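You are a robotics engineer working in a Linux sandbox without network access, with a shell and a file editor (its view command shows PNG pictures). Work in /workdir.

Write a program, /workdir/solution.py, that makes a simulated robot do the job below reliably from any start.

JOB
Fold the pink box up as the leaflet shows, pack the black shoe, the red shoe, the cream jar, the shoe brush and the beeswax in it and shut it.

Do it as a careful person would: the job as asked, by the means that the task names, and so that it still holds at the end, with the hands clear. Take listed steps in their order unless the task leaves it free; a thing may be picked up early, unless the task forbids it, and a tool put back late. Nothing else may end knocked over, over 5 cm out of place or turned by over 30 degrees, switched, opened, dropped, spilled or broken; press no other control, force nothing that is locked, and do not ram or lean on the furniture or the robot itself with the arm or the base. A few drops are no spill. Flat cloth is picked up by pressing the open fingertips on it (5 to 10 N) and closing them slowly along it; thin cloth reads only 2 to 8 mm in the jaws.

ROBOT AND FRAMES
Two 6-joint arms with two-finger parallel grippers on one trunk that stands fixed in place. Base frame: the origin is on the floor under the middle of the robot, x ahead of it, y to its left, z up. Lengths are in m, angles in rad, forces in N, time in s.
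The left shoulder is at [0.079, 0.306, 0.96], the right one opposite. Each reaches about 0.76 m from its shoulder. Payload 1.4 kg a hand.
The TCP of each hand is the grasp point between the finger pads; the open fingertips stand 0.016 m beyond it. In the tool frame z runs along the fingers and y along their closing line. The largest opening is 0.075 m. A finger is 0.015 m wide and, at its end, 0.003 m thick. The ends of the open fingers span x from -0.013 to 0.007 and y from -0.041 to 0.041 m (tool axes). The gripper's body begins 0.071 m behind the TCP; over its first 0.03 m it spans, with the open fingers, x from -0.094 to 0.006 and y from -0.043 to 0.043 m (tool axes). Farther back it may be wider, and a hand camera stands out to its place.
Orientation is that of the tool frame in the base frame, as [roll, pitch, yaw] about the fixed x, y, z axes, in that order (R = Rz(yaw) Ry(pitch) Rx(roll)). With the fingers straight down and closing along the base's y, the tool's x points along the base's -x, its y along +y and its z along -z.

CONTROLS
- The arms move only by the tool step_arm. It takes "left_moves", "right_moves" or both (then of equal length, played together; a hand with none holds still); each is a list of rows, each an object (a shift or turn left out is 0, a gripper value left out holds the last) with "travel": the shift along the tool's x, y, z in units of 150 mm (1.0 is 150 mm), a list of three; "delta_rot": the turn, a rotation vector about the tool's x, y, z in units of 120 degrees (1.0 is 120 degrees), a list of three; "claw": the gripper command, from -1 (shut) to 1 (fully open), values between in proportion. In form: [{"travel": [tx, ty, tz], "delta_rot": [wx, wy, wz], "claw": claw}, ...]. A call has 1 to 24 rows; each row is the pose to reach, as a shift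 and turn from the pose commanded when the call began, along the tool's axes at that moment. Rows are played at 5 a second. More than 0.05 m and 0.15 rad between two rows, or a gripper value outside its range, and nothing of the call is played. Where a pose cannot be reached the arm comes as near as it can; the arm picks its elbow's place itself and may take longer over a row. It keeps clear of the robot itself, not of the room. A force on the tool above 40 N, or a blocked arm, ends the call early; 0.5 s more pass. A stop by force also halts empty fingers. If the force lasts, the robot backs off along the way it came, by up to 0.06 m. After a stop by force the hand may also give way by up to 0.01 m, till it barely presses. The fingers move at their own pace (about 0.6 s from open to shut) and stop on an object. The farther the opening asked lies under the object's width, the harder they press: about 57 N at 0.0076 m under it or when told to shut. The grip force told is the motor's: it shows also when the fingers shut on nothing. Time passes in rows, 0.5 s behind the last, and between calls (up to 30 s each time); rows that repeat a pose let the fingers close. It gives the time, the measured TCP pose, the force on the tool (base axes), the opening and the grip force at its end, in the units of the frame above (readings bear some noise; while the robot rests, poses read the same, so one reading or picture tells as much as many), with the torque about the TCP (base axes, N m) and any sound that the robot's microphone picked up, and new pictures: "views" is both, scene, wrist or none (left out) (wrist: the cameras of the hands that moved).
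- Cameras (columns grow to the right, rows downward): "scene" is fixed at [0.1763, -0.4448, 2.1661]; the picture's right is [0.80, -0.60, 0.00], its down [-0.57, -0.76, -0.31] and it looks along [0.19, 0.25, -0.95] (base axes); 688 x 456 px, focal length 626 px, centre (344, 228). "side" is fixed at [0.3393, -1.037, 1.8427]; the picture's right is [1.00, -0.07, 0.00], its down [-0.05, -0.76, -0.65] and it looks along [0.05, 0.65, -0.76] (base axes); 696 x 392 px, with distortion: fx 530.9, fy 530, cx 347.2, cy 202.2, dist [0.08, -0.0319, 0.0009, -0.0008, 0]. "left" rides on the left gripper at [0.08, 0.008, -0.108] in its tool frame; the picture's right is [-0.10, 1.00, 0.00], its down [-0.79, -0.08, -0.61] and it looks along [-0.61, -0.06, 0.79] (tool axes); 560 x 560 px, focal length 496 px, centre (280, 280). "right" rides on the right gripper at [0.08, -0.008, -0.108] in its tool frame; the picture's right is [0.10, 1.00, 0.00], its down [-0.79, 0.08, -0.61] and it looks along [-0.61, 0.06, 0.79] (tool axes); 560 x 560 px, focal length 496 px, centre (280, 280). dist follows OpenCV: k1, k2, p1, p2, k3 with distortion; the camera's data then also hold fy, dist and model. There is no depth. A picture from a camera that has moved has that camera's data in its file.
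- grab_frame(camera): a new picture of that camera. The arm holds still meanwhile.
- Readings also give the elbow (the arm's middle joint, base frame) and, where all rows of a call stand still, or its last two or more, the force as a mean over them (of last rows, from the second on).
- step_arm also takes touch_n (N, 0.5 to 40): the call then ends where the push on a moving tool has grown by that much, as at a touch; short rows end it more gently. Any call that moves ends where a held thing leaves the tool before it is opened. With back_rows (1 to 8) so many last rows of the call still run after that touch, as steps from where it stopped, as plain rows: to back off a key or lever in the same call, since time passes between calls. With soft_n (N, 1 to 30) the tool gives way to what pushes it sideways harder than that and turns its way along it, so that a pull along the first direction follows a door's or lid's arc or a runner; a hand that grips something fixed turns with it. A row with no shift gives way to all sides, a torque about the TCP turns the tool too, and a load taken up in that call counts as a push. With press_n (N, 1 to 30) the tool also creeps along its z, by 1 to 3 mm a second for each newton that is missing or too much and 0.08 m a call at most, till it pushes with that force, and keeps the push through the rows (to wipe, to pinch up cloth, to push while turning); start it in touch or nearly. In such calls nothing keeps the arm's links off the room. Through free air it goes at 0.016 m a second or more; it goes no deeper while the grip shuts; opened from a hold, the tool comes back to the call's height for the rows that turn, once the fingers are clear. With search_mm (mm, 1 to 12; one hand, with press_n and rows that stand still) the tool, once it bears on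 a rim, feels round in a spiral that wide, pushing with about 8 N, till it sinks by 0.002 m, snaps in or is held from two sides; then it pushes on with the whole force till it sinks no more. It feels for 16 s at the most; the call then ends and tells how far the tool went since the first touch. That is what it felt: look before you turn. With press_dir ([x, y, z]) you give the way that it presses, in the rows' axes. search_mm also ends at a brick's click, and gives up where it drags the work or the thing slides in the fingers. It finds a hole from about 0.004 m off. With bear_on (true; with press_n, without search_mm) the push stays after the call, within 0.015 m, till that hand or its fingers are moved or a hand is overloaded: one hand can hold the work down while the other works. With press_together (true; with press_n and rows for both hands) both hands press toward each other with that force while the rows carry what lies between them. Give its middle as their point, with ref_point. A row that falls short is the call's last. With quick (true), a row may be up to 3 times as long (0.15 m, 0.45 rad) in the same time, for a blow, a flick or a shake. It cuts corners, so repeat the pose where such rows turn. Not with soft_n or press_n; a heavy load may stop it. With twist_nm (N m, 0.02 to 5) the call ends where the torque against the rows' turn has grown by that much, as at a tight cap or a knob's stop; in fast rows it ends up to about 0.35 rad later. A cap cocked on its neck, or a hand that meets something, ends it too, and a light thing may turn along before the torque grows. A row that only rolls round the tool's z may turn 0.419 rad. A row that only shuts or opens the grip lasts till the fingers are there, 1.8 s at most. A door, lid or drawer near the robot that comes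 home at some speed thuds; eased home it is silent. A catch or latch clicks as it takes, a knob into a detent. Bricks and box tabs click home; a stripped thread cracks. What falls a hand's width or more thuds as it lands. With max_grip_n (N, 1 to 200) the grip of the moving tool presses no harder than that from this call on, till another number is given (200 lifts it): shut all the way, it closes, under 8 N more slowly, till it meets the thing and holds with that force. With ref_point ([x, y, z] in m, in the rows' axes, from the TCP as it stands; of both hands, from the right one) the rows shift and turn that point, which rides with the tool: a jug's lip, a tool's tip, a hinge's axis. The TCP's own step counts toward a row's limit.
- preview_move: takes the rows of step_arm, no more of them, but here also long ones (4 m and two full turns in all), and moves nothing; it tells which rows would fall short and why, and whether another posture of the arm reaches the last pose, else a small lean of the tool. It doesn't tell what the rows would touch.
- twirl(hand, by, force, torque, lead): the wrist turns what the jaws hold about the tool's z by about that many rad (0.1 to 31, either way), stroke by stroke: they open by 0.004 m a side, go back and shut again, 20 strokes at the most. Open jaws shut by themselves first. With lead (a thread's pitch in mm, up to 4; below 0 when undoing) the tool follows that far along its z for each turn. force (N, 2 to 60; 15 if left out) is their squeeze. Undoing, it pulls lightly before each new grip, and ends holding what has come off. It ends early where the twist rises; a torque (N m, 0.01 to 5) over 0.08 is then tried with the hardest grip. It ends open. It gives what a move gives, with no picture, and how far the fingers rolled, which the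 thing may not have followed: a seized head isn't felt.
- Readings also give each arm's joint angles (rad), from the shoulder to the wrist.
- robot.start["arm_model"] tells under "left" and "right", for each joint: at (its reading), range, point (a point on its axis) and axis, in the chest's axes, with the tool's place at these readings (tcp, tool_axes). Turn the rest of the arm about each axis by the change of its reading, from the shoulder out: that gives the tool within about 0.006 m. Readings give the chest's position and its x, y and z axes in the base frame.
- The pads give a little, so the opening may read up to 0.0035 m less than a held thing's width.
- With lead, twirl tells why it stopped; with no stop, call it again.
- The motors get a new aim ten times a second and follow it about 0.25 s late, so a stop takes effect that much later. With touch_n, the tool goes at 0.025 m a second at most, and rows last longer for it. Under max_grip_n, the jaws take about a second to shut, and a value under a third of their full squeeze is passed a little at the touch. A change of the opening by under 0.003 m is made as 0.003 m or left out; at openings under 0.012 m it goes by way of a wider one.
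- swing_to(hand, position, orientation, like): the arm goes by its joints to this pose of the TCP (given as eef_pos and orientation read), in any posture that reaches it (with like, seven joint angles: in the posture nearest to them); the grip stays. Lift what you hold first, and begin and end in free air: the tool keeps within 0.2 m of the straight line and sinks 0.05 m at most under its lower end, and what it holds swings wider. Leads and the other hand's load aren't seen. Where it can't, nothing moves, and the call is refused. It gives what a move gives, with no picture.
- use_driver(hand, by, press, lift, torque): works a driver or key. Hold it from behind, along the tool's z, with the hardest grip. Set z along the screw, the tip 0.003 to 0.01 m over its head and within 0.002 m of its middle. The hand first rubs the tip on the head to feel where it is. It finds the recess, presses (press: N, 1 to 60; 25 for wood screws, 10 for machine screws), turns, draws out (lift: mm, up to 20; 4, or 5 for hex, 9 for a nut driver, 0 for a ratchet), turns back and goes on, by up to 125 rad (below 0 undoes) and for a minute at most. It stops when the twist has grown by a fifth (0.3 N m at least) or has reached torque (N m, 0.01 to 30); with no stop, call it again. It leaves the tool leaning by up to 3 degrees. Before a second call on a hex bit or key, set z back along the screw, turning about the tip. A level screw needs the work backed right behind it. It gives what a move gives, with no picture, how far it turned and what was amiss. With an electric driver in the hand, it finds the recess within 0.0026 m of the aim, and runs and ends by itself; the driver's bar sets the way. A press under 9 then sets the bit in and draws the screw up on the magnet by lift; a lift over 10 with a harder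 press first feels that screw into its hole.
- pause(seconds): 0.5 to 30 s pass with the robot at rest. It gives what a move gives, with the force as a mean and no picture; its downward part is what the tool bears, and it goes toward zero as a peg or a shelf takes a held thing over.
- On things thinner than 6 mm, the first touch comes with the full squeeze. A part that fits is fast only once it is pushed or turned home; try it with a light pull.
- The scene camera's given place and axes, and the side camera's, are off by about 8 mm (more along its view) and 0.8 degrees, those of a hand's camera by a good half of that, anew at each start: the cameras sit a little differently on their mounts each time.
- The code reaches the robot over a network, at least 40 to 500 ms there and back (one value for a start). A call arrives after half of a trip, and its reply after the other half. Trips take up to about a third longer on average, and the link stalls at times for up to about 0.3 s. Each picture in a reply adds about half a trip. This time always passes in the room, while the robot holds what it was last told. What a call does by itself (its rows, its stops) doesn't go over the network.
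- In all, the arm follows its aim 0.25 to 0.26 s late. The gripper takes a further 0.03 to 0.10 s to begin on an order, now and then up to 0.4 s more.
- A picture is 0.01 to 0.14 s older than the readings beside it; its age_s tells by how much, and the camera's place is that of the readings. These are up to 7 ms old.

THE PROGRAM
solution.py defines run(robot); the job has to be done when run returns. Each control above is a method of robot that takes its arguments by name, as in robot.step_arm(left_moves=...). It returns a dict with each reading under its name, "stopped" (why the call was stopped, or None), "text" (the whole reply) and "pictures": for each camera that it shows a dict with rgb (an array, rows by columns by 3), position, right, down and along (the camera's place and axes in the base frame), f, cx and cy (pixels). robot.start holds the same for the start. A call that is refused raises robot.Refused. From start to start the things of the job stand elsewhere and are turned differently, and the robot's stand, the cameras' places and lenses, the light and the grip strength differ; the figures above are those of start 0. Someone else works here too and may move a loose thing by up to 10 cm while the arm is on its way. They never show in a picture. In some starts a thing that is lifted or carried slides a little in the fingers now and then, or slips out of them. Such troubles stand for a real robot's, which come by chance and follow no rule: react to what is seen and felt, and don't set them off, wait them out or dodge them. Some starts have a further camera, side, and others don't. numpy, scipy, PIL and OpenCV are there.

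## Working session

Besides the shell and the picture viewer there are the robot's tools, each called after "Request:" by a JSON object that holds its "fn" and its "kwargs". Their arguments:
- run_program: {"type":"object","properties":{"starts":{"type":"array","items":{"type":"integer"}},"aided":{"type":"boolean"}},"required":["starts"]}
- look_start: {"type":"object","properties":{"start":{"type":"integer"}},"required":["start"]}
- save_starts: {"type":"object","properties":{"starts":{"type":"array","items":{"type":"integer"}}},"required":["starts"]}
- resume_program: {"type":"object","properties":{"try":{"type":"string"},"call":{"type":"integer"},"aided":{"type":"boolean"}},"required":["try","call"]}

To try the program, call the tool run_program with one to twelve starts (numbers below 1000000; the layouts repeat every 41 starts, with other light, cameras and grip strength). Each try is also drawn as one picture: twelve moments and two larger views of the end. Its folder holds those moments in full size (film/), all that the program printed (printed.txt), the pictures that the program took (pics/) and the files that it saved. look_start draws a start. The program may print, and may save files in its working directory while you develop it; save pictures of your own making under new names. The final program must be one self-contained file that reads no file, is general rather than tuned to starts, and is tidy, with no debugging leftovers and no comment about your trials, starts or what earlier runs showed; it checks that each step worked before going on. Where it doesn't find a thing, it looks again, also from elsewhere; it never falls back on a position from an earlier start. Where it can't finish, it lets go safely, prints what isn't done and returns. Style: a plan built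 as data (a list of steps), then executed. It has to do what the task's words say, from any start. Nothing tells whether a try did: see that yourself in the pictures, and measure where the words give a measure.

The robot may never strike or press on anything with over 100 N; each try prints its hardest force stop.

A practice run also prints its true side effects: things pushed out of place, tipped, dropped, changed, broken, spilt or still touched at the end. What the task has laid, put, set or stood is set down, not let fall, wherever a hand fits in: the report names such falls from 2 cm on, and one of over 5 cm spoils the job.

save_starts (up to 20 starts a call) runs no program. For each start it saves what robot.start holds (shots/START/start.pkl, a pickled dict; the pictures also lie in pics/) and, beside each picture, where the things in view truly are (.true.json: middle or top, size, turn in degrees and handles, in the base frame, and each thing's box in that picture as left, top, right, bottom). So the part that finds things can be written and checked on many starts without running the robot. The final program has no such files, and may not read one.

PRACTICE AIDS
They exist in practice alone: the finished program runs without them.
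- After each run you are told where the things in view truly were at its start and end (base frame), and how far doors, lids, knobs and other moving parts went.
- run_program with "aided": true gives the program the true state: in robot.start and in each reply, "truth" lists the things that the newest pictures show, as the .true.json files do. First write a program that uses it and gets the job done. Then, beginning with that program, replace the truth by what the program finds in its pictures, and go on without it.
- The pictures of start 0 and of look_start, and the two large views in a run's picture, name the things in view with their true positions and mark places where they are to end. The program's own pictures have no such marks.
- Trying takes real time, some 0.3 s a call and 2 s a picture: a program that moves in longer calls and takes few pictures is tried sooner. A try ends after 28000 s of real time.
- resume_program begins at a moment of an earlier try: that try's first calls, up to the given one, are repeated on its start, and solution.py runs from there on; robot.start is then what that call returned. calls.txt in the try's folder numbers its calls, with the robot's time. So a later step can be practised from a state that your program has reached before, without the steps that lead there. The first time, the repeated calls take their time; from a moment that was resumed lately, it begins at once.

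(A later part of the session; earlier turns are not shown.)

```bash
cd /workdir && cat > /tmp/e1.py <<'E'
from ed import *
sub('h_pack.py','self.hemmed_in = self.hope < (-np.inf if name in cell.put_aside else -12) or not any(found.values())',
 'self.hemmed_in = self.hope < (-np.inf if name in cell.drawn else -5) or not any(found.values())')
sub('h_pack.py','''    cell.things[name] = shift(*45 * drag.frame[:3, 0]) @ cell.things[name]
    cell.put_aside.add(name)
''','''    cell.things[name] = shift(*45 * drag.frame[:3, 0]) @ cell.things[name]
    cell.drawn.add(name)


def unhem(cell, name):
    """Draw a thing out if the jaws can hardly take it where it lies."""
    if name in cell.things and Transfers(cell, name, cell.obstacles(name)).hemmed_in:
        for drag in ways_out(cell, name):
            draw_out(cell, name, drag)
            survey(cell)
''')
sub('h_pack.py','''        if Transfers(cell, name, cell.obstacles(name)).hemmed_in:
            for drag in ways_out(cell, name):
                draw_out(cell, name, drag)
                survey(cell)
        ways = ways_aside''','''        unhem(cell, name)
        ways = ways_aside''')
sub('c_arm.py','''self.fixtures, self.things, self.packed, self.put_aside = NOTHING, {}, {}, set()
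''','''self.fixtures, self.things, self.packed = NOTHING, {}, {}
        self.put_aside, self.drawn, self.in_reach = set(), set(), set()
''')
sub('k_run.py','''def setbacks_at(''','''class Unhem:
    """A step that gets a thing out of a tight corner while the flat blank still leaves the arms room for that."""

    def __init__(self, name):
        self.name = name

    def done(self, cell):
        return self.name in cell.in_reach

    def perform(self, cell):
        cell.in_reach.add(self.name)
        for _ in range(2):
            unhem(cell, self.name)


def setbacks_at(''')
sub('k_run.py','''    ("fold up the sides",''','''    ("bring the things within reach", in_turn, [Unhem(name) for name in THINGS]),
    ("fold up the sides",''')
E
python3 /tmp/e1.py; cat dev.py; cat v/alldry.txt | cut -c1-100
```

```text
import pickle, base64, sys, time
np.set_printoptions(precision=1, suppress=True, linewidth=200)
SHORT = {'pink box '+k: v for k, v in {'left side':'SL','right side':'SR','left front ear':'FL','right front ear':'FR','left back ear':'BL','right back ear':'BR','front wall':'FW','wall top':'WT','inner wall':'IW','back wall':'BW','lid':'LID','left lid wing':'WL','right lid wing':'WR','lid flap':'FLAP'}.items()}
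class DEV: truth = {}; seen = []; calls = 0; cell = None; resume = None; stage = 0; until = 99; log = None; views = True; t0 = time.process_time()
_print = print
def print(*a, **k):
    """Everything goes to log.txt; only the outline is printed."""
    if DEV.log is None: DEV.log = open('log.txt', 'w')
    _print(*a, file=DEV.log, flush=True)
    if not str(a[0]).startswith(('  ', ' ', '==', 'CHECK')): _print(*a)
def _take(r):
    if r.get('truth'): DEV.seen = [t['name'] for t in r['truth']]
    for t in r.get('truth') or []: DEV.truth[t['name']] = t
_call = Cell.call
def _devcall(s, name, **a):
    DEV.calls += 1; DEV.cell = s
    try: r = _call(s, name, **a)
    except s.robot.Refused as e: print('  REFUSED', DEV.calls, name, str(e)[:200]); raise
    _take(r)
    for l in r['text'].split('\n'):
        if name != 'preview_move' and not l.startswith(('left_', 'right_', 'time', 'chest', 'taken', 'stops so far', 'left joints allow', 'right joints allow')) and l.strip(): print('  !!', DEV.calls, l[:200])
    return r
Cell.call = _devcall
_look = Cell.look
def _devlook(s, camera):
    v = _look(s, camera); w = s.world
    if DEV.views: pickle.dump(dict(camera=camera, focal=v.focal, centre=v.centre, mount=v.mount, joints=getattr(v, 'joints', None), gap=getattr(v, 'gap', None), state=w.state, cov=w.covariance.astype(np.float64), truth=dict(DEV.truth), seen=DEV.seen, call=DEV.calls, things=dict(s.things), packed=dict(s.packed), png=cv2.imencode('.png', v.raw)[1]), open('view_%04d.pkl' % DEV.calls, 'wb'))
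    return v
Cell.look = _devlook
_vinit = View.__init__
def _devview(s, camera, picture, arm=None): _vinit(s, camera, picture, arm); s.raw = picture['rgb']
View.__init__ = _devview
_see_box = World.see_box
def _devsee(s, view, *a):
    r = _see_box(s, view, *a); print('    see', DEV.calls, view.camera, '%.2f' % r); return r
World.see_box = _devsee
def now(name):
    k = 'pink box '+name.replace(' wing', ' lid wing'); return DEV.truth[k]['now'] if k in DEV.seen else np.nan
def hinges(): return ' '.join('%s%.0f' % (v, DEV.truth[k]['now']) for k, v in SHORT.items() if k in DEV.seen and abs(DEV.truth[k]['now']) > 1.5)
def believed(w): return ' '.join('%s%.0f' % (v, w.angle(k[9:].replace('lid wing', 'wing'))) for k, v in SHORT.items() if abs(w.angle(k[9:].replace('lid wing', 'wing'))) > 1.5)
def truebox():
    b = DEV.truth.get('pink box'); return '%.0f %.0f z%.0f yaw%.0f t%s' % (*np.array(b['centre'])*1000, b['yaw'], b['tilt']) if b else ''
def thing_errors(cell):
    poses = {**cell.things, **{n: cell.world.box() @ p for n, p in cell.packed.items()}}
    return ' '.join('%s%s' % (n[:3], np.round(p[:2, 3] - np.array(DEV.truth[n]['centre'][:2]) * 1000).astype(int)) for n, p in poses.items() if n in DEV.seen)
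def checkpoint(cell, name):
    d = dict(world=cell.world.__dict__, arms={h: {k: (v.__dict__ if k == 'goal' else v) for k, v in a.__dict__.items() if k not in ('cell', 'sent')} for h, a in cell.arms.items()}, calls=DEV.calls, time=cell.readings['time'], stage=DEV.stage, truth=DEV.truth, extra={k: v for k, v in cell.__dict__.items() if k not in ('robot', 'readings', 'world', 'arms')})
    pickle.dump(d, open('ck_%s.pkl' % name, 'wb')); print('CHECKPOINT', name, 'call', DEV.calls, 't%.0f' % cell.readings['time'], 'cpu%.0f' % (time.process_time() - DEV.t0))
def begin(robot):
    _take(robot.start); cell = Cell(robot); DEV.cell = cell
    if DEV.resume:
        d = min((pickle.loads(base64.b64decode(r)) for r in DEV.resume), key=lambda d: abs(d.get('time', 0) - robot.start['time']) * ('time' in d) + sum(1000 * abs(np.array(t['centre']) - d['truth'][t['name']]['centre']).sum() for t in robot.start.get('truth') or [] if 'centre' in t and t['name'] in d['truth'])); cell.world.__dict__.update(d['world']); DEV.calls = d['calls']; DEV.stage = d.get('stage', 0); DEV.truth = {**d['truth'], **DEV.truth}; cell.__dict__.update(d['extra'])
        for h, a in d['arms'].items():
            g = Pose(None); g.__dict__.update(a['goal']); cell.arms[h].__dict__.update(a, goal=g)
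    return cell
def skip(cell, index, title):
    if index < DEV.stage or index > DEV.until: return True
    DEV.stage = index; print('== STAGE', index, title)
_easiest = easiest_first
def _deveasiest(cell, steps):
    checkpoint(cell, '%04d' % DEV.calls); return _easiest(cell, steps)
PLAN = [(t, _deveasiest if a is _easiest else a, s) for t, a, s in PLAN]
def note(step, score, ways):
    def par(way): return type(way).__name__ + ' ' + way.arm.hand[0] + str({k: round(float(v)) for k, v in way.__dict__.items() if k in ('sense', 'pitch', 'along', 'ahead', 'skew')}).replace("'", '').replace(': ', '') + ('%s c%.0f' % (way.kind, way.cost) if hasattr(way, 'kind') else '')
    print('== DO', step.name, 'score %.0f' % score, 'at', DEV.cell.world.state[:3], *map(par, ways))
def show(tag, f):
    if hasattr(f, 'place'): print(' ', DEV.calls, tag, 'tip', f.place(), 'P', f.arm.push() @ f.frame[:3,:3], 'g%.1f/%.0f' % (f.arm.gap(), f.arm.reading('grasp_force')), hinges())
    else: print(' ', DEV.calls, tag, 'miss', (f.arm.tool()-f.arm.goal.tool)[:3,3], 'P', f.arm.push(), 'g%.1f/%.0f' % (f.arm.gap(), f.arm.reading('grasp_force')), hinges())
0 The box is folded, packed and shut. | calls 457 cpu 23 legs 9 aside 5 setbacks 0 long 0 scores 20 
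1 The box is folded, packed and shut. | calls 432 cpu 23 legs 7 aside 1 setbacks 0 long 0 scores 20 
2 The box is folded, packed and shut. | calls 454 cpu 26 legs 8 aside 2 setbacks 0 long 0 scores 17 
3 The box is folded, packed and shut. | calls 479 cpu 33 legs 9 aside 10 setbacks 0 long 0 scores 20
4 The box is folded, packed and shut. | calls 474 cpu 20 legs 10 aside 3 setbacks 0 long 0 scores 17
5 The box is folded, packed and shut. | calls 515 cpu 37 legs 11 aside 12 setbacks 0 long 0 scores 2
6 The box is folded, packed and shut. | calls 499 cpu 34 legs 11 aside 8 setbacks 0 long 0 scores 20
7 The box is folded, packed and shut. | calls 457 cpu 48 legs 9 aside 5 setbacks 0 long 0 scores 17 
8 The box is folded, packed and shut. | calls 480 cpu 46 legs 11 aside 3 setbacks 0 long 0 scores 20
9 The box is folded, packed and shut. | calls 478 cpu 39 legs 8 aside 4 setbacks 0 long 0 scores 20 
10 The box is folded, packed and shut. | calls 482 cpu 44 legs 8 aside 10 setbacks 0 long 0 scores 1
11 The box is folded, packed and shut. | calls 485 cpu 31 legs 11 aside 5 setbacks 0 long 0 scores 2
12 The box is folded, packed and shut. | calls 465 cpu 24 legs 10 aside 2 setbacks 0 long 0 scores 1
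```

```bash
cd /workdir && cat > /tmp/e2.py <<'E'
from ed import *
sub('h_pack.py','self.hope < (-np.inf if name in cell.drawn else -5) or not any(found.values())','self.hope < -5 and cell.drawn.count(name) < 2')
sub('h_pack.py','cell.drawn.add(name)','cell.drawn.append(name)')
sub('c_arm.py','self.put_aside, self.drawn, self.in_reach = set(), set(), set()','self.put_aside, self.drawn, self.in_reach = set(), [], set()')
E
python3 /tmp/e2.py; OMP_NUM_THREADS=1 V=1 python3 dryrun.py 37 | cut -c1-170 | tail -42; cat v/alldry.txt | cut -c1-100 | tail -n +14
```

```text
== DO right side score 14 at [ 300. -105.  -75.] Clamp r{sense1, along0, pitch0}
== STAGE 3 fold the four ears in
== DO left back ear score 22 at [ 300. -105.  -75.] Grip l{pitch105, sense1, ahead0} Hold r{}
== station [ 360.  -15. -180.] 2.39
== leg [ 300. -105.  -75.] [ 348.  -28. -180.] 29 of 30 right
== leg [ 348.  -28. -180.] [ 360.  -15. -180.] 2 of 2 right
== DO left front ear score 22 at [ 360.  -15. -180.] Grip l{pitch-75, sense1, ahead0} Hold r{}
== DO right front ear score 19 at [ 360.  -15. -180.] Grip l{pitch75, sense1, ahead50} Hold r{}
== DO right back ear score 17 at [ 360.  -15. -180.] Grip r{pitch-75, sense-1, ahead50} Hold l{}
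== STAGE 4 fold the front wall up, over and into its slots
== DO front wall score 14 at [ 360.  -15. -180.] Roll l{sense-1, along0, pitch10} Hold r{}
== aside black shoe 14 right [361. 240.  28.] [ 266. -504.    0.]
== STAGE 5 raise the back wall with the lid
== DO back wall score 22 at [ 360.  -15. -180.] LidStroke r{sense1, along-60, pitch0} FrontPinch l{}
== STAGE 6 fold the lid's wings in
== station [430.   15.  127.5] 0.17
== leg [ 360.  -15. -180.] [430.   15.  127.5] 12 of 12 left
== DO left wing score 13 at [430.   15.  127.5] Grip r{pitch-40, sense-1, ahead0} FrontPinch l{}
== station [440.  25.  75.] 0.25
== leg [430.   15.  127.5] [440.  25.  75.] 12 of 12 left
== DO right wing score 13 at [440.  25.  75.] Grip l{pitch20, sense1, ahead25} FrontPinch r{}
== STAGE 7 fold the lid's flap in
== station [440.    0.   22.5] 0.65
== leg [440.  25.  75.] [440.    0.   22.5] 12 of 12 right
== DO lid flap score 20 at [440.    0.   22.5] Grip l{pitch30, sense1, ahead25} FrontPinch r{}
== STAGE 8 pack the things
== DO cream jar score 22 at [440.    0.   22.5] Grasp r{}(0, 0, 0) c0 Grasp r{}(0, 0, 0) c4
== DO shoe brush score 17 at [440.    0.   22.5] Grasp r{}(0, 0, 0) c0 Grasp r{}(0, 0, 0) c4
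== DO beeswax score 15 at [440.    0.   22.5] Grasp r{}(0, 0, 0) c0 Grasp r{}(0, 0, 0) c4
== station [390. -45.  30.] 1.03
== leg [440.    0.   22.5] [390. -45.  30.] 5 of 5 right
== aside red shoe 5 left [516. 246.  60.] [266. 246.  30.]
== leg [440.    0.   22.5] [390. -45.  30.] 5 of 5 right
== DO red shoe score 22 at [390. -45.  30.] Grasp l{}(0, 0, 0) c0 Grasp l{}(0, 0, 0) c4
== station [390. -45.  30.] 0.27
== DO black shoe score 10 at [390. -45.  30.] Grasp r{}(0, 0, 0) c0 Grasp r{}(0, 0, 0) c4
== STAGE 9 shut the lid
== station [340.  -15.    7.5] 0.72
== leg [390. -45.  30.] [340.  -15.    7.5] 6 of 6 right
== DO lid score 18 at [340.  -15.    7.5] Sweep l{} FrontPinch r{} Sweep l{} Sweep l{} Shoehorn r{sense1, along0, pitch0}
The box is folded, packed and shut.
37 The box is folded, packed and shut. | calls 485 cpu 49 legs 10 aside 3 setbacks 0 long 0 scores 20 18 14 14 22 22 19 17 14 22 13 13 20 22 17 15 22 10 18
14 The box is folded, packed and shut. | calls 455 cpu 32 legs 9 aside 2 setbacks 0 long 0 scores 17
13 The box is folded, packed and shut. | calls 493 cpu 44 legs 9 aside 12 setbacks 0 long 0 scores 2
```

```bash
cd /workdir && ./mk.sh empty.py && cp -r src old/src15
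```

```text
(no output)
```

Request:
{"fn": "run_program", "kwargs": {"starts": [201,185,132,128,135,127,137,139,140,142,143,146], "aided": true}}

```text
start 201: the program ran to its end; ended at 2031 s after 1081 calls; force stops 0; side effects: none; picture: runs/108_start201/film.png
truly, at the start (base frame, m): pink box middle [0.335, -0.161, 0.741], turned 8.0 degrees; black shoe middle [0.361, 0.24, 0.755], turned -62.0 degrees; pink box inside top [0.335, -0.159, 0.743], turned 8.0 degrees; red shoe middle [0.19, 0.173, 0.755], turned 6.0 degrees; cream jar middle [0.437, -0.37, 0.755], turned -124.0 degrees; shoe brush middle [0.439, -0.516, 0.753], turned -83.0 degrees; beeswax middle [0.238, -0.409, 0.751], turned -137.0 degrees; pink box lid middle [0.312, 0.012, 0.741], turned to -0.0 degrees (shut 90.0, open 0.0); pink box back wall middle [0.323, -0.072, 0.741], turned to -0.0 degrees (shut 90.0, open 0.0); pink box left lid wing middle [0.18, -0.004, 0.741], turned to 0.0 degrees (shut 90.0, open 0.0); pink box left back ear middle [0.182, -0.092, 0.741], turned to 0.0 degrees (shut 90.0, open 0.0); pink box lid flap middle [0.301, 0.091, 0.741], turned to 0.0 degrees (shut 90.0, open 0.0); pink box left side middle [0.194, -0.18, 0.741], turned to 0.0 degrees (shut 90.0, open 0.0); pink box right lid wing middle [0.442, 0.032, 0.741], turned to 0.0 degrees (shut 90.0, open 0.0); pink box right back ear middle [0.464, -0.054, 0.741], turned to 0.0 degrees (shut 90.0, open 0.0); pink box left front ear middle [0.207, -0.271, 0.741], turned to 0.0 degrees (shut 90.0, open 0.0)
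truly, at the end (base frame, m): pink box middle [0.303, -0.02, 0.741], turned 0.0 degrees; black shoe middle [0.349, -0.043, 0.758], turned -88.0 degrees; pink box inside top [0.303, -0.018, 0.743], turned 0.0 degrees; cream jar middle [0.226, -0.037, 0.758], turned -177.0 degrees; shoe brush middle [0.239, 0.019, 0.756], turned -92.0 degrees; beeswax middle [0.267, -0.039, 0.754], turned -88.0 degrees; orange last forepart middle [0.277, -0.545, 0.767], turned -90.0 degrees; red last forepart middle [0.277, -0.63, 0.767], turned -90.0 degrees; green last forepart middle [0.277, -0.715, 0.767], turned -90.0 degrees; yellow last forepart middle [0.422, -0.63, 0.767], turned -90.0 degrees; blue last forepart middle [0.422, -0.715, 0.767], turned -90.0 degrees
truly, parts that move: pink box lid turns from 90 (shut) to 0 (open) degrees: -0 at the start, -1.6 to 95.8 on the way, 95.8 at the end; pink box back wall turns from 90 (shut) to 0 (open) degrees: -0 at the start, -5.7 to 90.6 on the way, 87.1 at the end; pink box left lid wing turns from 90 (shut) to 0 (open) degrees: 0 at the start, 0 to 149.4 on the way, 87.4 at the end; pink box left back ear turns from 90 (shut) to 0 (open) degrees: 0 at the start, -42 to 152.3 on the way, 89.3 at the end; pink box lid flap turns from 90 (shut) to 0 (open) degrees: 0 at the start, -0.1 to 115.5 on the way, 83.7 at the end; pink box left side turns from 90 (shut) to 0 (open) degrees: 0 at the start, -0.1 to 151.2 on the way, 88.5 at the end; pink box right lid wing turns from 90 (shut) to 0 (open) degrees: 0 at the start, 0 to 148.7 on the way, 87.1 at the end; pink box right back ear turns from 90 (shut) to 0 (open) degrees: 0 at the start, -39.5 to 152.1 on the way, 89.3 at the end
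Setback: it found no way there; nothing moved
Setback: it found no way there; nothing moved
Setback: it found no way there; nothing moved
Setback: it found no way there; nothing moved
Setback: it found no way there; nothing moved
Setback: it found no way there; nothing moved
Setback: the arms cannot reach what is to be done
Setback: it found no way there; nothing moved
Setback: it found no way there; nothing moved
The box is folded, packed and shut.

start 185: the program ran to its end; ended at 2159 s after 1028 calls; force stops 0; side effects: none; picture: runs/108_start185/film.png
truly, at the start (base frame, m): pink box middle [0.353, -0.163, 0.741], turned -4.0 degrees; black shoe middle [0.452, 0.184, 0.755], turned 130.0 degrees; pink box inside top [0.353, -0.161, 0.743], turned -4.0 degrees; red shoe middle [0.195, 0.19, 0.755], turned 11.0 degrees; cream jar middle [0.241, -0.394, 0.755], turned 174.0 degrees; shoe brush middle [0.505, -0.409, 0.753], turned 174.0 degrees; beeswax middle [0.355, -0.457, 0.751], turned -112.0 degrees; pink box left lid wing middle [0.233, 0.023, 0.741], turned to 0.0 degrees (shut 90.0, open 0.0); pink box inner wall middle [0.344, -0.299, 0.741], turned to 0.0 degrees (shut 90.0, open 0.0); pink box wall top middle [0.346, -0.276, 0.741], turned to -0.0 degrees (shut 90.0, open 0.0); pink box front wall middle [0.347, -0.252, 0.741], turned to -0.0 degrees (shut 90.0, open 0.0); pink box lid middle [0.365, 0.011, 0.741], turned to -0.0 degrees (shut 90.0, open 0.0); pink box left back ear middle [0.218, -0.064, 0.741], turned to 0.0 degrees (shut 90.0, open 0.0); pink box back wall middle [0.359, -0.073, 0.741], turned to -0.0 degrees (shut 90.0, open 0.0); pink box lid flap middle [0.37, 0.091, 0.741], turned to 0.0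 degrees (shut 90.0, open 0.0); pink box left front ear middle [0.206, -0.244, 0.741], turned to 0.0 degrees (shut 90.0, open 0.0)
truly, at the end (base frame, m): pink box middle [0.387, -0.084, 0.741], turned 150.0 degrees; black shoe middle [0.361, -0.036, 0.758], turned 58.0 degrees; pink box inside top [0.386, -0.086, 0.743], turned 150.0 degrees; red shoe middle [0.332, -0.088, 0.758], turned -118.0 degrees; cream jar middle [0.469, -0.108, 0.758], turned -89.0 degrees; shoe brush middle [0.425, -0.153, 0.756], turned -118.0 degrees; beeswax middle [0.427, -0.084, 0.754], turned 61.0 degrees; orange last forepart middle [0.276, -0.595, 0.767], turned -90.0 degrees; red last forepart middle [0.277, -0.68, 0.767], turned -90.0 degrees; green last forepart middle [0.276, -0.765, 0.767], turned -90.0 degrees; yellow last forepart middle [0.421, -0.68, 0.767], turned -90.0 degrees; blue last forepart middle [0.421, -0.765, 0.767], turned -90.0 degrees
truly, parts that move: pink box left lid wing turns from 90 (shut) to 0 (open) degrees: 0 at the start, 0 to 148.8 on the way, 87.4 at the end; pink box inner wall turns from 90 (shut) to 0 (open) degrees: 0 at the start, -0.1 to 111.1 on the way, 102 at the end; pink box wall top turns from 90 (shut) to 0 (open) degrees: -0 at the start, -0.3 to 98.4 on the way, 76.8 at the end; pink box front wall turns from 90 (shut) to 0 (open) degrees: -0 at the start, -0.2 to 91.3 on the way, 89.5 at the end; pink box lid turns from 90 (shut) to 0 (open) degrees: -0 at the start, -3 to 95.8 on the way, 95.8 at the end; pink box left back ear turns from 90 (shut) to 0 (open) degrees: 0 at the start, -44.3 to 151.9 on the way, 89.3 at the end; pink box back wall turns from 90 (shut) to 0 (open) degrees: -0 at the start, -2 to 90.6 on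 the way, 87.1 at the end; pink box lid flap turns from 90 (shut) to 0 (open) degrees: 0 at the start, -0.1 to 118.6 on the way, 83.7 at the end
Setback: it found no way there; nothing moved
Setback: the right side slipped off the finger
Setback: the box is not where it was
The box is folded, packed and shut.

start 132: the program ran to its end; ended at 1466 s after 850 calls; force stops 0; side effects: none; picture: runs/108_start132/film.png
truly, at the start (base frame, m): pink box middle [0.335, -0.152, 0.741], turned -16.0 degrees; black shoe middle [0.217, 0.212, 0.755], turned 11.0 degrees; pink box inside top [0.335, -0.151, 0.743], turned -16.0 degrees; red shoe middle [0.358, 0.228, 0.755], turned -77.0 degrees; cream jar middle [0.243, -0.359, 0.755], turned 52.0 degrees; shoe brush middle [0.33, -0.414, 0.753], turned -164.0 degrees; beeswax middle [0.479, -0.36, 0.751], turned 32.0 degrees; pink box left lid wing middle [0.255, 0.054, 0.741], turned to 0.0 degrees (shut 90.0, open 0.0); pink box left back ear middle [0.222, -0.028, 0.741], turned to 0.0 degrees (shut 90.0, open 0.0); pink box back wall middle [0.359, -0.066, 0.741], turned to -0.0 degrees (shut 90.0, open 0.0); pink box lid middle [0.382, 0.016, 0.741], turned to -0.0 degrees (shut 90.0, open 0.0); pink box left side middle [0.198, -0.114, 0.741], turned to 0.0 degrees (shut 90.0, open 0.0); pink box lid flap middle [0.403, 0.093, 0.741], turned to 0.0 degrees (shut 90.0, open 0.0); pink box inner wall middle [0.298, -0.284, 0.741], turned to 0.0 degrees (shut 90.0, open 0.0); pink box wall top middle [0.304, -0.262, 0.741], turned to -0.0 degrees (shut 90.0, open 0.0); pink box front wall middle [0.31, -0.239, 0.741], turned to -0.0 degrees (shut 90.0, open 0.0)
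truly, at the end (base frame, m): pink box middle [0.409, 0.088, 0.741], turned 30.0 degrees; black shoe middle [0.468, 0.088, 0.758], turned -56.0 degrees; pink box inside top [0.408, 0.089, 0.743], turned 30.0 degrees; cream jar middle [0.353, 0.031, 0.758], turned 20.0 degrees; shoe brush middle [0.338, 0.094, 0.756], turned -60.0 degrees; beeswax middle [0.39, 0.055, 0.754], turned 117.0 degrees; orange last forepart middle [0.276, -0.545, 0.767], turned -90.0 degrees; red last forepart middle [0.277, -0.63, 0.767], turned -90.0 degrees; green last forepart middle [0.276, -0.715, 0.767], turned -90.0 degrees; yellow last forepart middle [0.421, -0.63, 0.767], turned -90.0 degrees; blue last forepart middle [0.421, -0.715, 0.767], turned -90.0 degrees
truly, parts that move: pink box left lid wing turns from 90 (shut) to 0 (open) degrees: 0 at the start, 0 to 148.4 on the way, 87.3 at the end; pink box left back ear turns from 90 (shut) to 0 (open) degrees: 0 at the start, -41.5 to 143.4 on the way, 89.3 at the end; pink box back wall turns from 90 (shut) to 0 (open) degrees: -0 at the start, -2.2 to 90.6 on the way, 87.1 at the end; pink box lid turns from 90 (shut) to 0 (open) degrees: -0 at the start, -1.5 to 95.8 on the way, 95.8 at the end; pink box left side turns from 90 (shut) to 0 (open) degrees: 0 at the start, 0 to 151.1 on the way, 89.5 at the end; pink box lid flap turns from 90 (shut) to 0 (open) degrees: 0 at the start, 0 to 117.2 on the way, 83.7 at the end; pink box inner wall turns from 90 (shut) to 0 (open) degrees: 0 at the start, -0.7 to 106.8 on the way, 102.5 at the end; pink box wall top turns from 90 (shut) to 0 (open) degrees: -0 at the start, -1.1 to 97.8 on the way, 76.3 at the end
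Setback: it found no way there; nothing moved
Setback: it found no way there; nothing moved
Setback: the red shoe is not between the jaws
The box is folded, packed and shut.

start 128: the program ran to its end; ended at 2177 s after 1001 calls; force stops 0; side effects: none; picture: runs/108_start128/film.png
truly, at the start (base frame, m): pink box middle [0.401, -0.194, 0.741], turned -4.0 degrees; black shoe middle [0.305, 0.242, 0.755], turned 152.0 degrees; pink box inside top [0.401, -0.193, 0.743], turned -4.0 degrees; red shoe middle [0.562, 0.194, 0.755], turned 60.0 degrees; cream jar middle [0.313, -0.436, 0.755], turned -3.0 degrees; shoe brush middle [0.404, -0.375, 0.753], turned 107.0 degrees; beeswax middle [0.498, -0.437, 0.751], turned -26.0 degrees; pink box left lid wing middle [0.282, -0.009, 0.741], turned to 0.0 degrees (shut 90.0, open 0.0); pink box left back ear middle [0.266, -0.095, 0.741], turned to 0.0 degrees (shut 90.0, open 0.0); pink box lid middle [0.414, -0.021, 0.741], turned to -0.0 degrees (shut 90.0, open 0.0); pink box lid flap middle [0.419, 0.059, 0.741], turned to 0.0 degrees (shut 90.0, open 0.0); pink box back wall middle [0.408, -0.105, 0.741], turned to -0.0 degrees (shut 90.0, open 0.0); pink box left front ear middle [0.253, -0.275, 0.741], turned to 0.0 degrees (shut 90.0, open 0.0); pink box left side middle [0.259, -0.184, 0.741], turned to 0.0 degrees (shut 90.0, open 0.0); pink box inner wall middle [0.391, -0.331, 0.741], turned to 0.0 degrees (shut 90.0, open 0.0); pink box wall top middle [0.393, -0.308, 0.741], turned to -0.0 degrees (shut 90.0, open 0.0)
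truly, at the end (base frame, m): pink box middle [0.437, -0.115, 0.741], turned 150.0 degrees; black shoe middle [0.409, -0.071, 0.758], turned -123.0 degrees; pink box inside top [0.436, -0.116, 0.743], turned 150.0 degrees; red shoe middle [0.38, -0.117, 0.758], turned 61.0 degrees; cream jar middle [0.516, -0.136, 0.758], turned 82.0 degrees; shoe brush middle [0.468, -0.18, 0.756], turned 60.0 degrees; beeswax middle [0.474, -0.117, 0.754], turned -122.0 degrees; orange last forepart middle [0.327, -0.545, 0.767], turned -90.0 degrees; red last forepart middle [0.327, -0.63, 0.767], turned -90.0 degrees; green last forepart middle [0.327, -0.715, 0.767], turned -90.0 degrees; yellow last forepart middle [0.472, -0.63, 0.767], turned -90.0 degrees; blue last forepart middle [0.472, -0.715, 0.767], turned -90.0 degrees
truly, parts that move: pink box left lid wing turns from 90 (shut) to 0 (open) degrees: 0 at the start, 0 to 148.4 on the way, 87.4 at the end; pink box left back ear turns from 90 (shut) to 0 (open) degrees: 0 at the start, -42 to 151.2 on the way, 89.3 at the end; pink box lid turns from 90 (shut) to 0 (open) degrees: -0 at the start, -1.1 to 95.8 on the way, 95.8 at the end; pink box lid flap turns from 90 (shut) to 0 (open) degrees: 0 at the start, 0 to 117.2 on the way, 83.7 at the end; pink box back wall turns from 90 (shut) to 0 (open) degrees: -0 at the start, -1.6 to 90.6 on the way, 87.1 at the end; pink box left front ear turns from 90 (shut) to 0 (open) degrees: 0 at the start, -41.5 to 152.6 on the way, 89.5 at the end; pink box left side turns from 90 (shut) to 0 (open) degrees: 0 at the start, -0.1 to 151.2 on the way, 89.9 at the end; pink box inner wall turns from 90 (shut) to 0 (open) degrees: 0 at the start, 0 to 111.7 on the way, 101.8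 at the end
Setback: an arm cannot follow its way
Setback: a move was stopped (stopped in row 1 (left hand): the arm was blocked; the commanded pose is now the measured one)
Setback: an arm cannot follow its way
Setback: the front wall slipped off the finger
Setback: the front wall slipped off the finger
Setback: the arms cannot reach what is to be done
The box is folded, packed and shut.

start 135: the program ran to its end; ended at 2167 s after 1286 calls; force stops 0; side effects: none; picture: runs/108_start135/film.png
truly, at the start (base frame, m): pink box middle [0.392, -0.116, 0.741], turned 4.0 degrees; black shoe middle [0.406, 0.237, 0.755], turned -4.0 degrees; pink box inside top [0.392, -0.115, 0.743], turned 4.0 degrees; red shoe middle [0.235, 0.298, 0.755], turned -171.0 degrees; cream jar middle [0.286, -0.345, 0.755], turned 31.0 degrees; shoe brush middle [0.546, -0.447, 0.753], turned -171.0 degrees; beeswax middle [0.34, -0.432, 0.751], turned 28.0 degrees; pink box left front ear middle [0.256, -0.216, 0.741], turned to 0.0 degrees (shut 90.0, open 0.0); pink box inner wall middle [0.4, -0.253, 0.741], turned to 0.0 degrees (shut 90.0, open 0.0); pink box wall top middle [0.399, -0.23, 0.741], turned to -0.0 degrees (shut 90.0, open 0.0); pink box front wall middle [0.397, -0.206, 0.741], turned to -0.0 degrees (shut 90.0, open 0.0); pink box left side middle [0.25, -0.125, 0.741], turned to 0.0 degrees (shut 90.0, open 0.0); pink box lid flap middle [0.376, 0.138, 0.741], turned to 0.0 degrees (shut 90.0, open 0.0); pink box left back ear middle [0.245, -0.036, 0.741], turned to 0.0 degrees (shut 90.0, open 0.0); pink box right front ear middle [0.539, -0.199, 0.741], turned to 0.0 degrees (shut 90.0, open 0.0); pink box back wall middle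 [0.386, -0.027, 0.741], turned to -0.0 degrees (shut 90.0, open 0.0)
truly, at the end (base frame, m): pink box middle [0.352, -0.027, 0.741], turned 128.0 degrees; black shoe middle [0.346, 0.027, 0.758], turned 40.0 degrees; pink box inside top [0.351, -0.028, 0.743], turned 128.0 degrees; red shoe middle [0.294, -0.005, 0.758], turned 38.0 degrees; cream jar middle [0.421, -0.073, 0.758], turned 146.0 degrees; shoe brush middle [0.36, -0.101, 0.756], turned -145.0 degrees; beeswax middle [0.39, -0.038, 0.754], turned -146.0 degrees; orange last forepart middle [0.276, -0.545, 0.767], turned -90.0 degrees; red last forepart middle [0.277, -0.63, 0.767], turned -90.0 degrees; green last forepart middle [0.276, -0.715, 0.767], turned -90.0 degrees; yellow last forepart middle [0.421, -0.63, 0.767], turned -90.0 degrees; blue last forepart middle [0.421, -0.715, 0.767], turned -90.0 degrees
truly, parts that move: pink box left front ear turns from 90 (shut) to 0 (open) degrees: 0 at the start, -38.5 to 152.5 on the way, 89.5 at the end; pink box inner wall turns from 90 (shut) to 0 (open) degrees: 0 at the start, -0.2 to 110.7 on the way, 101.7 at the end; pink box wall top turns from 90 (shut) to 0 (open) degrees: -0 at the start, -0.2 to 98.4 on the way, 77 at the end; pink box front wall turns from 90 (shut) to 0 (open) degrees: -0 at the start, -5.3 to 91.4 on the way, 89.4 at the end; pink box left side turns from 90 (shut) to 0 (open) degrees: 0 at the start, 0 to 150.5 on the way, 89.4 at the end; pink box lid flap turns from 90 (shut) to 0 (open) degrees: 0 at the start, 0 to 117.9 on the way, 68 at the end; pink box left back ear turns from 90 (shut) to 0 (open) degrees: 0 at the start, -39.1 to 152 on the way, 88.5 at the end; pink box right front ear turns from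 90 (shut) to 0 (open) degrees: 0 at the start, -34.1 to 152.9 on the way, 89.5 at the end
Setback: the fingers came down on the black shoe
Setback: the left side slipped off the finger
Setback: the front wall slipped off the finger
Setback: the lid has come open again
Setback: the fingers did not hook over the lid's rim
Setback: the fingers did not hook over the lid's rim
Setback: the fingers did not hook over the lid's rim
Setback: the fingers did not hook over the lid's rim
Setback: the fingers did not hook over the lid's rim
Setback: the fingers did not hook over the lid's rim
Setback: the fingers did not hook over the lid's rim
Setback: the fingers did not hook over the lid's rim
Not done: shut the lid

start 127: the program ran to its end; ended at 1679 s after 879 calls; force stops 0; side effects: none; picture: runs/108_start127/film.png
truly, at the start (base frame, m): pink box middle [0.318, -0.143, 0.741], turned -171.0 degrees; black shoe middle [0.446, 0.13, 0.755], turned 124.0 degrees; pink box inside top [0.319, -0.145, 0.743], turned -171.0 degrees; red shoe middle [0.406, 0.236, 0.755], turned -104.0 degrees; cream jar middle [0.51, -0.239, 0.755], turned 85.0 degrees; shoe brush middle [0.269, -0.491, 0.753], turned 12.0 degrees; beeswax middle [0.525, -0.425, 0.751], turned 84.0 degrees; pink box inner wall middle [0.297, -0.008, 0.741], turned to 0.0 degrees (shut 90.0, open 0.0); pink box wall top middle [0.301, -0.031, 0.741], turned to -0.0 degrees (shut 90.0, open 0.0); pink box front wall middle [0.304, -0.054, 0.741], turned to -0.0 degrees (shut 90.0, open 0.0); pink box right front ear middle [0.164, -0.075, 0.741], turned to 0.0 degrees (shut 90.0, open 0.0); pink box back wall middle [0.333, -0.232, 0.741], turned to -0.0 degrees (shut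 90.0, open 0.0); pink box lid middle [0.346, -0.315, 0.741], turned to 0.0 degrees (shut 90.0, open 0.0); pink box left front ear middle [0.444, -0.031, 0.741], turned to 0.0 degrees (shut 90.0, open 0.0); pink box right lid wing middle [0.215, -0.338, 0.741], turned to 0.0 degrees (shut 90.0, open 0.0); pink box lid flap middle [0.358, -0.394, 0.741], turned to 0.0 degrees (shut 90.0, open 0.0)
truly, at the end (base frame, m): pink box middle [0.403, -0.077, 0.741], turned 150.0 degrees; black shoe middle [0.373, -0.033, 0.758], turned -120.0 degrees; pink box inside top [0.402, -0.078, 0.743], turned 150.0 degrees; red shoe middle [0.349, -0.087, 0.758], turned -122.0 degrees; cream jar middle [0.486, -0.101, 0.758], turned -178.0 degrees; shoe brush middle [0.441, -0.145, 0.756], turned 61.0 degrees; beeswax middle [0.443, -0.079, 0.754], turned -116.0 degrees; orange last forepart middle [0.276, -0.595, 0.767], turned -90.0 degrees; red last forepart middle [0.277, -0.68, 0.767], turned -90.0 degrees; green last forepart middle [0.276, -0.765, 0.767], turned -90.0 degrees; yellow last forepart middle [0.421, -0.68, 0.767], turned -90.0 degrees; blue last forepart middle [0.421, -0.765, 0.767], turned -90.0 degrees
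truly, parts that move: pink box inner wall turns from 90 (shut) to 0 (open) degrees: 0 at the start, -0.1 to 108.8 on the way, 99.1 at the end; pink box wall top turns from 90 (shut) to 0 (open) degrees: -0 at the start, -0 to 98.3 on the way, 79.7 at the end; pink box front wall turns from 90 (shut) to 0 (open) degrees: -0 at the start, -0.2 to 91.4 on the way, 89.4 at the end; pink box right front ear turns from 90 (shut) to 0 (open) degrees: 0 at the start, -44.3 to 153.1 on the way, 89.5 at the end; pink box back wall turns from 90 (shut) to 0 (open) degrees: -0 at the start, -1.6 to 90.6 on the way, 87.1 at the end; pink box lid turns from 90 (shut) to 0 (open) degrees: 0 at the start, -1.7 to 95.8 on the way, 95.8 at the end; pink box left front ear turns from 90 (shut) to 0 (open) degrees: 0 at the start, -33.3 to 153 on the way, 89.5 at the end; pink box right lid wing turns from 90 (shut) to 0 (open) degrees: 0 at the start, -0.1 to 149 on the way, 87.4 at the end
Setback: the red shoe is not where it was
Setback: it found no way there; nothing moved
Setback: it found no way there; nothing moved
Setback: it found no way there; nothing moved
Setback: it found no way there; nothing moved
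The box is folded, packed and shut.

start 137: the program ran to its end; ended at 1478 s after 839 calls; force stops 0; side effects: none; picture: runs/108_start137/film.png
truly, at the start (base frame, m): pink box middle [0.391, -0.106, 0.741], turned 4.0 degrees; black shoe middle [0.527, 0.266, 0.755], turned 134.0 degrees; pink box inside top [0.391, -0.104, 0.743], turned 4.0 degrees; red shoe middle [0.283, 0.29, 0.755], turned -101.0 degrees; cream jar middle [0.225, -0.388, 0.755], turned 39.0 degrees; shoe brush middle [0.59, -0.312, 0.753], turned 122.0 degrees; beeswax middle [0.389, -0.375, 0.751], turned -120.0 degrees; pink box left lid wing middle [0.246, 0.06, 0.741], turned to 0.0 degrees (shut 90.0, open 0.0); pink box left back ear middle [0.243, -0.028, 0.741], turned to 0.0 degrees (shut 90.0, open 0.0); pink box lid middle [0.378, 0.068, 0.741], turned to -0.0 degrees (shut 90.0, open 0.0); pink box left front ear middle [0.257, -0.208, 0.741], turned to 0.0 degrees (shut 90.0, open 0.0); pink box back wall middle [0.384, -0.016, 0.741], turned to -0.0 degrees (shut 90.0, open 0.0); pink box lid flap middle [0.371, 0.148, 0.741], turned to 0.0 degrees (shut 90.0, open 0.0); pink box inner wall middle [0.402, -0.243, 0.741], turned to 0.0 degrees (shut 90.0, open 0.0); pink box wall top middle [0.4, -0.219, 0.741], turned to -0.0 degrees (shut 90.0, open 0.0); pink box left side middle [0.25, -0.117, 0.741], turned to 0.0 degrees (shut 90.0, open 0.0)
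truly, at the end (base frame, m): pink box middle [0.388, -0.078, 0.741], turned 150.0 degrees; black shoe middle [0.36, -0.034, 0.758], turned 61.0 degrees; pink box inside top [0.387, -0.079, 0.743], turned 150.0 degrees; red shoe middle [0.332, -0.084, 0.758], turned -117.0 degrees; cream jar middle [0.466, -0.103, 0.758], turned -100.0 degrees; shoe brush middle [0.423, -0.146, 0.756], turned 59.0 degrees; beeswax middle [0.427, -0.077, 0.754], turned 60.0 degrees; red last forepart middle [0.327, -0.58, 0.767], turned -90.0 degrees; orange last forepart middle [0.326, -0.495, 0.767], turned -90.0 degrees; green last forepart middle [0.326, -0.665, 0.767], turned -90.0 degrees; yellow last forepart middle [0.471, -0.58, 0.767], turned -90.0 degrees; blue last forepart middle [0.471, -0.665, 0.767], turned -90.0 degrees
truly, parts that move: pink box left lid wing turns from 90 (shut) to 0 (open) degrees: 0 at the start, 0 to 149.2 on the way, 87.2 at the end; pink box left back ear turns from 90 (shut) to 0 (open) degrees: 0 at the start, -37.7 to 152.8 on the way, 89.4 at the end; pink box lid turns from 90 (shut) to 0 (open) degrees: -0 at the start, -3.2 to 95.8 on the way, 95.8 at the end; pink box left front ear turns from 90 (shut) to 0 (open) degrees: 0 at the start, -37.2 to 153 on the way, 89.5 at the end; pink box back wall turns from 90 (shut) to 0 (open) degrees: -0 at the start, -1.4 to 90.6 on the way, 87.1 at the end; pink box lid flap turns from 90 (shut) to 0 (open) degrees: 0 at the start, 0 to 116.5 on the way, 83.7 at the end; pink box inner wall turns from 90 (shut) to 0 (open) degrees: 0 at the start, 0 to 110.6 on the way, 100.5 at the end; pink box wall top turns from 90 (shut) to 0 (open) degrees: -0 at the start, -0.3 to 98.3 on the way,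 78.3 at the end
Setback: the red shoe slipped from the jaws
Setback: an arm cannot follow its way
The box is folded, packed and shut.

start 139: the program ran to its end; ended at 1601 s after 954 calls; force stops 0; side effects: none; picture: runs/108_start139/film.png
truly, at the start (base frame, m): pink box middle [0.421, -0.085, 0.741], turned 17.0 degrees; black shoe middle [0.292, 0.264, 0.755], turned 176.0 degrees; pink box inside top [0.421, -0.083, 0.743], turned 17.0 degrees; red shoe middle [0.424, 0.359, 0.755], turned 116.0 degrees; cream jar middle [0.427, -0.477, 0.755], turned -19.0 degrees; shoe brush middle [0.569, -0.272, 0.753], turned 6.0 degrees; beeswax middle [0.257, -0.336, 0.751], turned 12.0 degrees; pink box left lid wing middle [0.242, 0.045, 0.741], turned to 0.0 degrees (shut 90.0, open 0.0); pink box left back ear middle [0.259, -0.042, 0.741], turned to 0.0 degrees (shut 90.0, open 0.0); pink box lid middle [0.369, 0.082, 0.741], turned to -0.0 degrees (shut 90.0, open 0.0); pink box lid flap middle [0.345, 0.158, 0.741], turned to 0.0 degrees (shut 90.0, open 0.0); pink box back wall middle [0.394, 0.001, 0.741], turned to -0.0 degrees (shut 90.0, open 0.0); pink box left side middle [0.286, -0.127, 0.741], turned to 0.0 degrees (shut 90.0, open 0.0); pink box left front ear middle [0.313, -0.214, 0.741], turned to 0.0 degrees (shut 90.0, open 0.0); pink box front wall middle [0.448, -0.17, 0.741], turned to -0.0 degrees (shut 90.0, open 0.0); pink box wall top middle [0.455, -0.193, 0.741], turned to -0.0 degrees (shut 90.0, open 0.0)
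truly, at the end (base frame, m): pink box middle [0.378, 0.104, 0.741], turned 32.0 degrees; black shoe middle [0.434, 0.103, 0.758], turned 123.0 degrees; pink box inside top [0.377, 0.105, 0.743], turned 32.0 degrees; red shoe middle [0.398, 0.153, 0.758], turned -58.0 degrees; cream jar middle [0.33, 0.04, 0.758], turned 6.0 degrees; shoe brush middle [0.302, 0.107, 0.756], turned -62.0 degrees; beeswax middle [0.36, 0.068, 0.754], turned -58.0 degrees; red last forepart middle [0.327, -0.58, 0.767], turned -90.0 degrees; orange last forepart middle [0.326, -0.495, 0.767], turned -90.0 degrees; green last forepart middle [0.326, -0.665, 0.767], turned -90.0 degrees; yellow last forepart middle [0.471, -0.58, 0.767], turned -90.0 degrees; blue last forepart middle [0.471, -0.665, 0.767], turned -90.0 degrees; pink box lid middle [0.332, 0.175, 0.837], turned to 47.9 degrees (shut 90.0, open 0.0); pink box right lid wing middle [0.44, 0.225, 0.837], turned to 87.1 degrees (shut 90.0, open 0.0); pink box lid flap middle [0.346, 0.153, 0.904], turned to 67.2 degrees (shut 90.0, open 0.0)
truly, parts that move: pink box left lid wing turns from 90 (shut) to 0 (open) degrees: 0 at the start, -0.2 to 149.6 on the way, 87.3 at the end; pink box left back ear turns from 90 (shut) to 0 (open) degrees: 0 at the start, -41.6 to 151.9 on the way, 88.6 at the end; pink box lid turns from 90 (shut) to 0 (open) degrees: -0 at the start, -0.6 to 82 on the way, 47.9 at the end; pink box lid flap turns from 90 (shut) to 0 (open) degrees: 0 at the start, -0.2 to 117.2 on the way, 67.2 at the end; pink box back wall turns from 90 (shut) to 0 (open) degrees: -0 at the start, -4.6 to 90.6 on the way, 51 at the end; pink box left side turns from 90 (shut) to 0 (open) degrees: 0 at the start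, 0 to 151.1 on the way, 89.5 at the end; pink box left front ear turns from 90 (shut) to 0 (open) degrees: 0 at the start, -41 to 153.3 on the way, 89.5 at the end; pink box front wall turns from 90 (shut) to 0 (open) degrees: -0 at the start, -1.4 to 91.4 on the way, 89.4 at the end
Setback: the shoe brush is not where it was
Setback: the box cannot be made out
Setback: the lid has come open again
Setback: the hand did not get hold of the box
Setback: the hand did not get hold of the box
Setback: the hand did not get hold of the box
Setback: the hand did not get hold of the box
Setback: the box is not where it was
Setback: the box is not where it was
Setback: the hand did not get hold of the box
Not done: shut the lid

start 140: the program ran to its end; ended at 1385 s after 823 calls; force stops 0; side effects: none; picture: runs/108_start140/film.png
truly, at the start (base frame, m): pink box middle [0.39, -0.256, 0.741], turned 11.0 degrees; black shoe middle [0.501, 0.128, 0.755], turned -153.0 degrees; pink box inside top [0.389, -0.255, 0.743], turned 11.0 degrees; red shoe middle [0.388, 0.197, 0.755], turned -6.0 degrees; cream jar middle [0.528, -0.483, 0.755], turned -1.0 degrees; shoe brush middle [0.467, -0.58, 0.753], turned -150.0 degrees; beeswax middle [0.397, -0.483, 0.751], turned -14.0 degrees; pink box lid flap middle [0.343, -0.006, 0.741], turned to 0.0 degrees (shut 90.0, open 0.0); pink box left lid wing middle [0.227, -0.107, 0.741], turned to 0.0 degrees (shut 90.0, open 0.0); pink box lid middle [0.358, -0.085, 0.741], turned to -0.0 degrees (shut 90.0, open 0.0); pink box back wall middle [0.373, -0.168, 0.741], turned to -0.0 degrees (shut 90.0, open 0.0); pink box left back ear middle [0.234, -0.195, 0.741], turned to 0.0 degrees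 (shut 90.0, open 0.0); pink box right lid wing middle [0.487, -0.058, 0.741], turned to 0.0 degrees (shut 90.0, open 0.0); orange last forepart middle [0.326, -0.645, 0.767], turned -90.0 degrees; pink box left front ear middle [0.267, -0.372, 0.741], turned to 0.0 degrees (shut 90.0, open 0.0); pink box left side middle [0.25, -0.283, 0.741], turned to 0.0 degrees (shut 90.0, open 0.0)
truly, at the end (base frame, m): pink box middle [0.335, -0.009, 0.741], turned 173.0 degrees; black shoe middle [0.291, 0.018, 0.758], turned -96.0 degrees; pink box inside top [0.335, -0.011, 0.743], turned 173.0 degrees; red shoe middle [0.284, -0.039, 0.758], turned -98.0 degrees; cream jar middle [0.416, 0.002, 0.758], turned -10.0 degrees; shoe brush middle [0.395, -0.053, 0.756], turned -95.0 degrees; beeswax middle [0.37, 0.006, 0.754], turned -99.0 degrees; orange last forepart middle [0.326, -0.645, 0.767], turned -90.0 degrees; red last forepart middle [0.327, -0.73, 0.767], turned -90.0 degrees; green last forepart middle [0.326, -0.815, 0.767], turned -90.0 degrees; yellow last forepart middle [0.471, -0.73, 0.767], turned -90.0 degrees; blue last forepart middle [0.471, -0.815, 0.767], turned -90.0 degrees
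truly, parts that move: pink box lid flap turns from 90 (shut) to 0 (open) degrees: 0 at the start, -0.1 to 117.6 on the way, 83.7 at the end; pink box left lid wing turns from 90 (shut) to 0 (open) degrees: 0 at the start, 0 to 148.8 on the way, 86.9 at the end; pink box lid turns from 90 (shut) to 0 (open) degrees: -0 at the start, -1.4 to 95.8 on the way, 95.8 at the end; pink box back wall turns from 90 (shut) to 0 (open) degrees: -0 at the start, -0.6 to 90.6 on the way, 87.1 at the end; pink box left back ear turns from 90 (shut) to 0 (open) degrees: 0 at the start, -38 to 152.2 on the way, 89.3 at the end; pink box right lid wing turns from 90 (shut) to 0 (open) degrees: 0 at the start, -0.1 to 148 on the way, 87.3 at the end; pink box left front ear turns from 90 (shut) to 0 (open) degrees: 0 at the start, -37.5 to 151.1 on the way, 89.5 at the end; pink box left side turns from 90 (shut) to 0 (open) degrees: 0 at the start, 0 to 150.2 on the way, 89.6 at the end
Setback: the red shoe is not between the jaws
Setback: an arm cannot follow its way
The box is folded, packed and shut.

start 142: the program ran to its end; ended at 1523 s after 941 calls; force stops 0; side effects: none; picture: runs/108_start142/film.png
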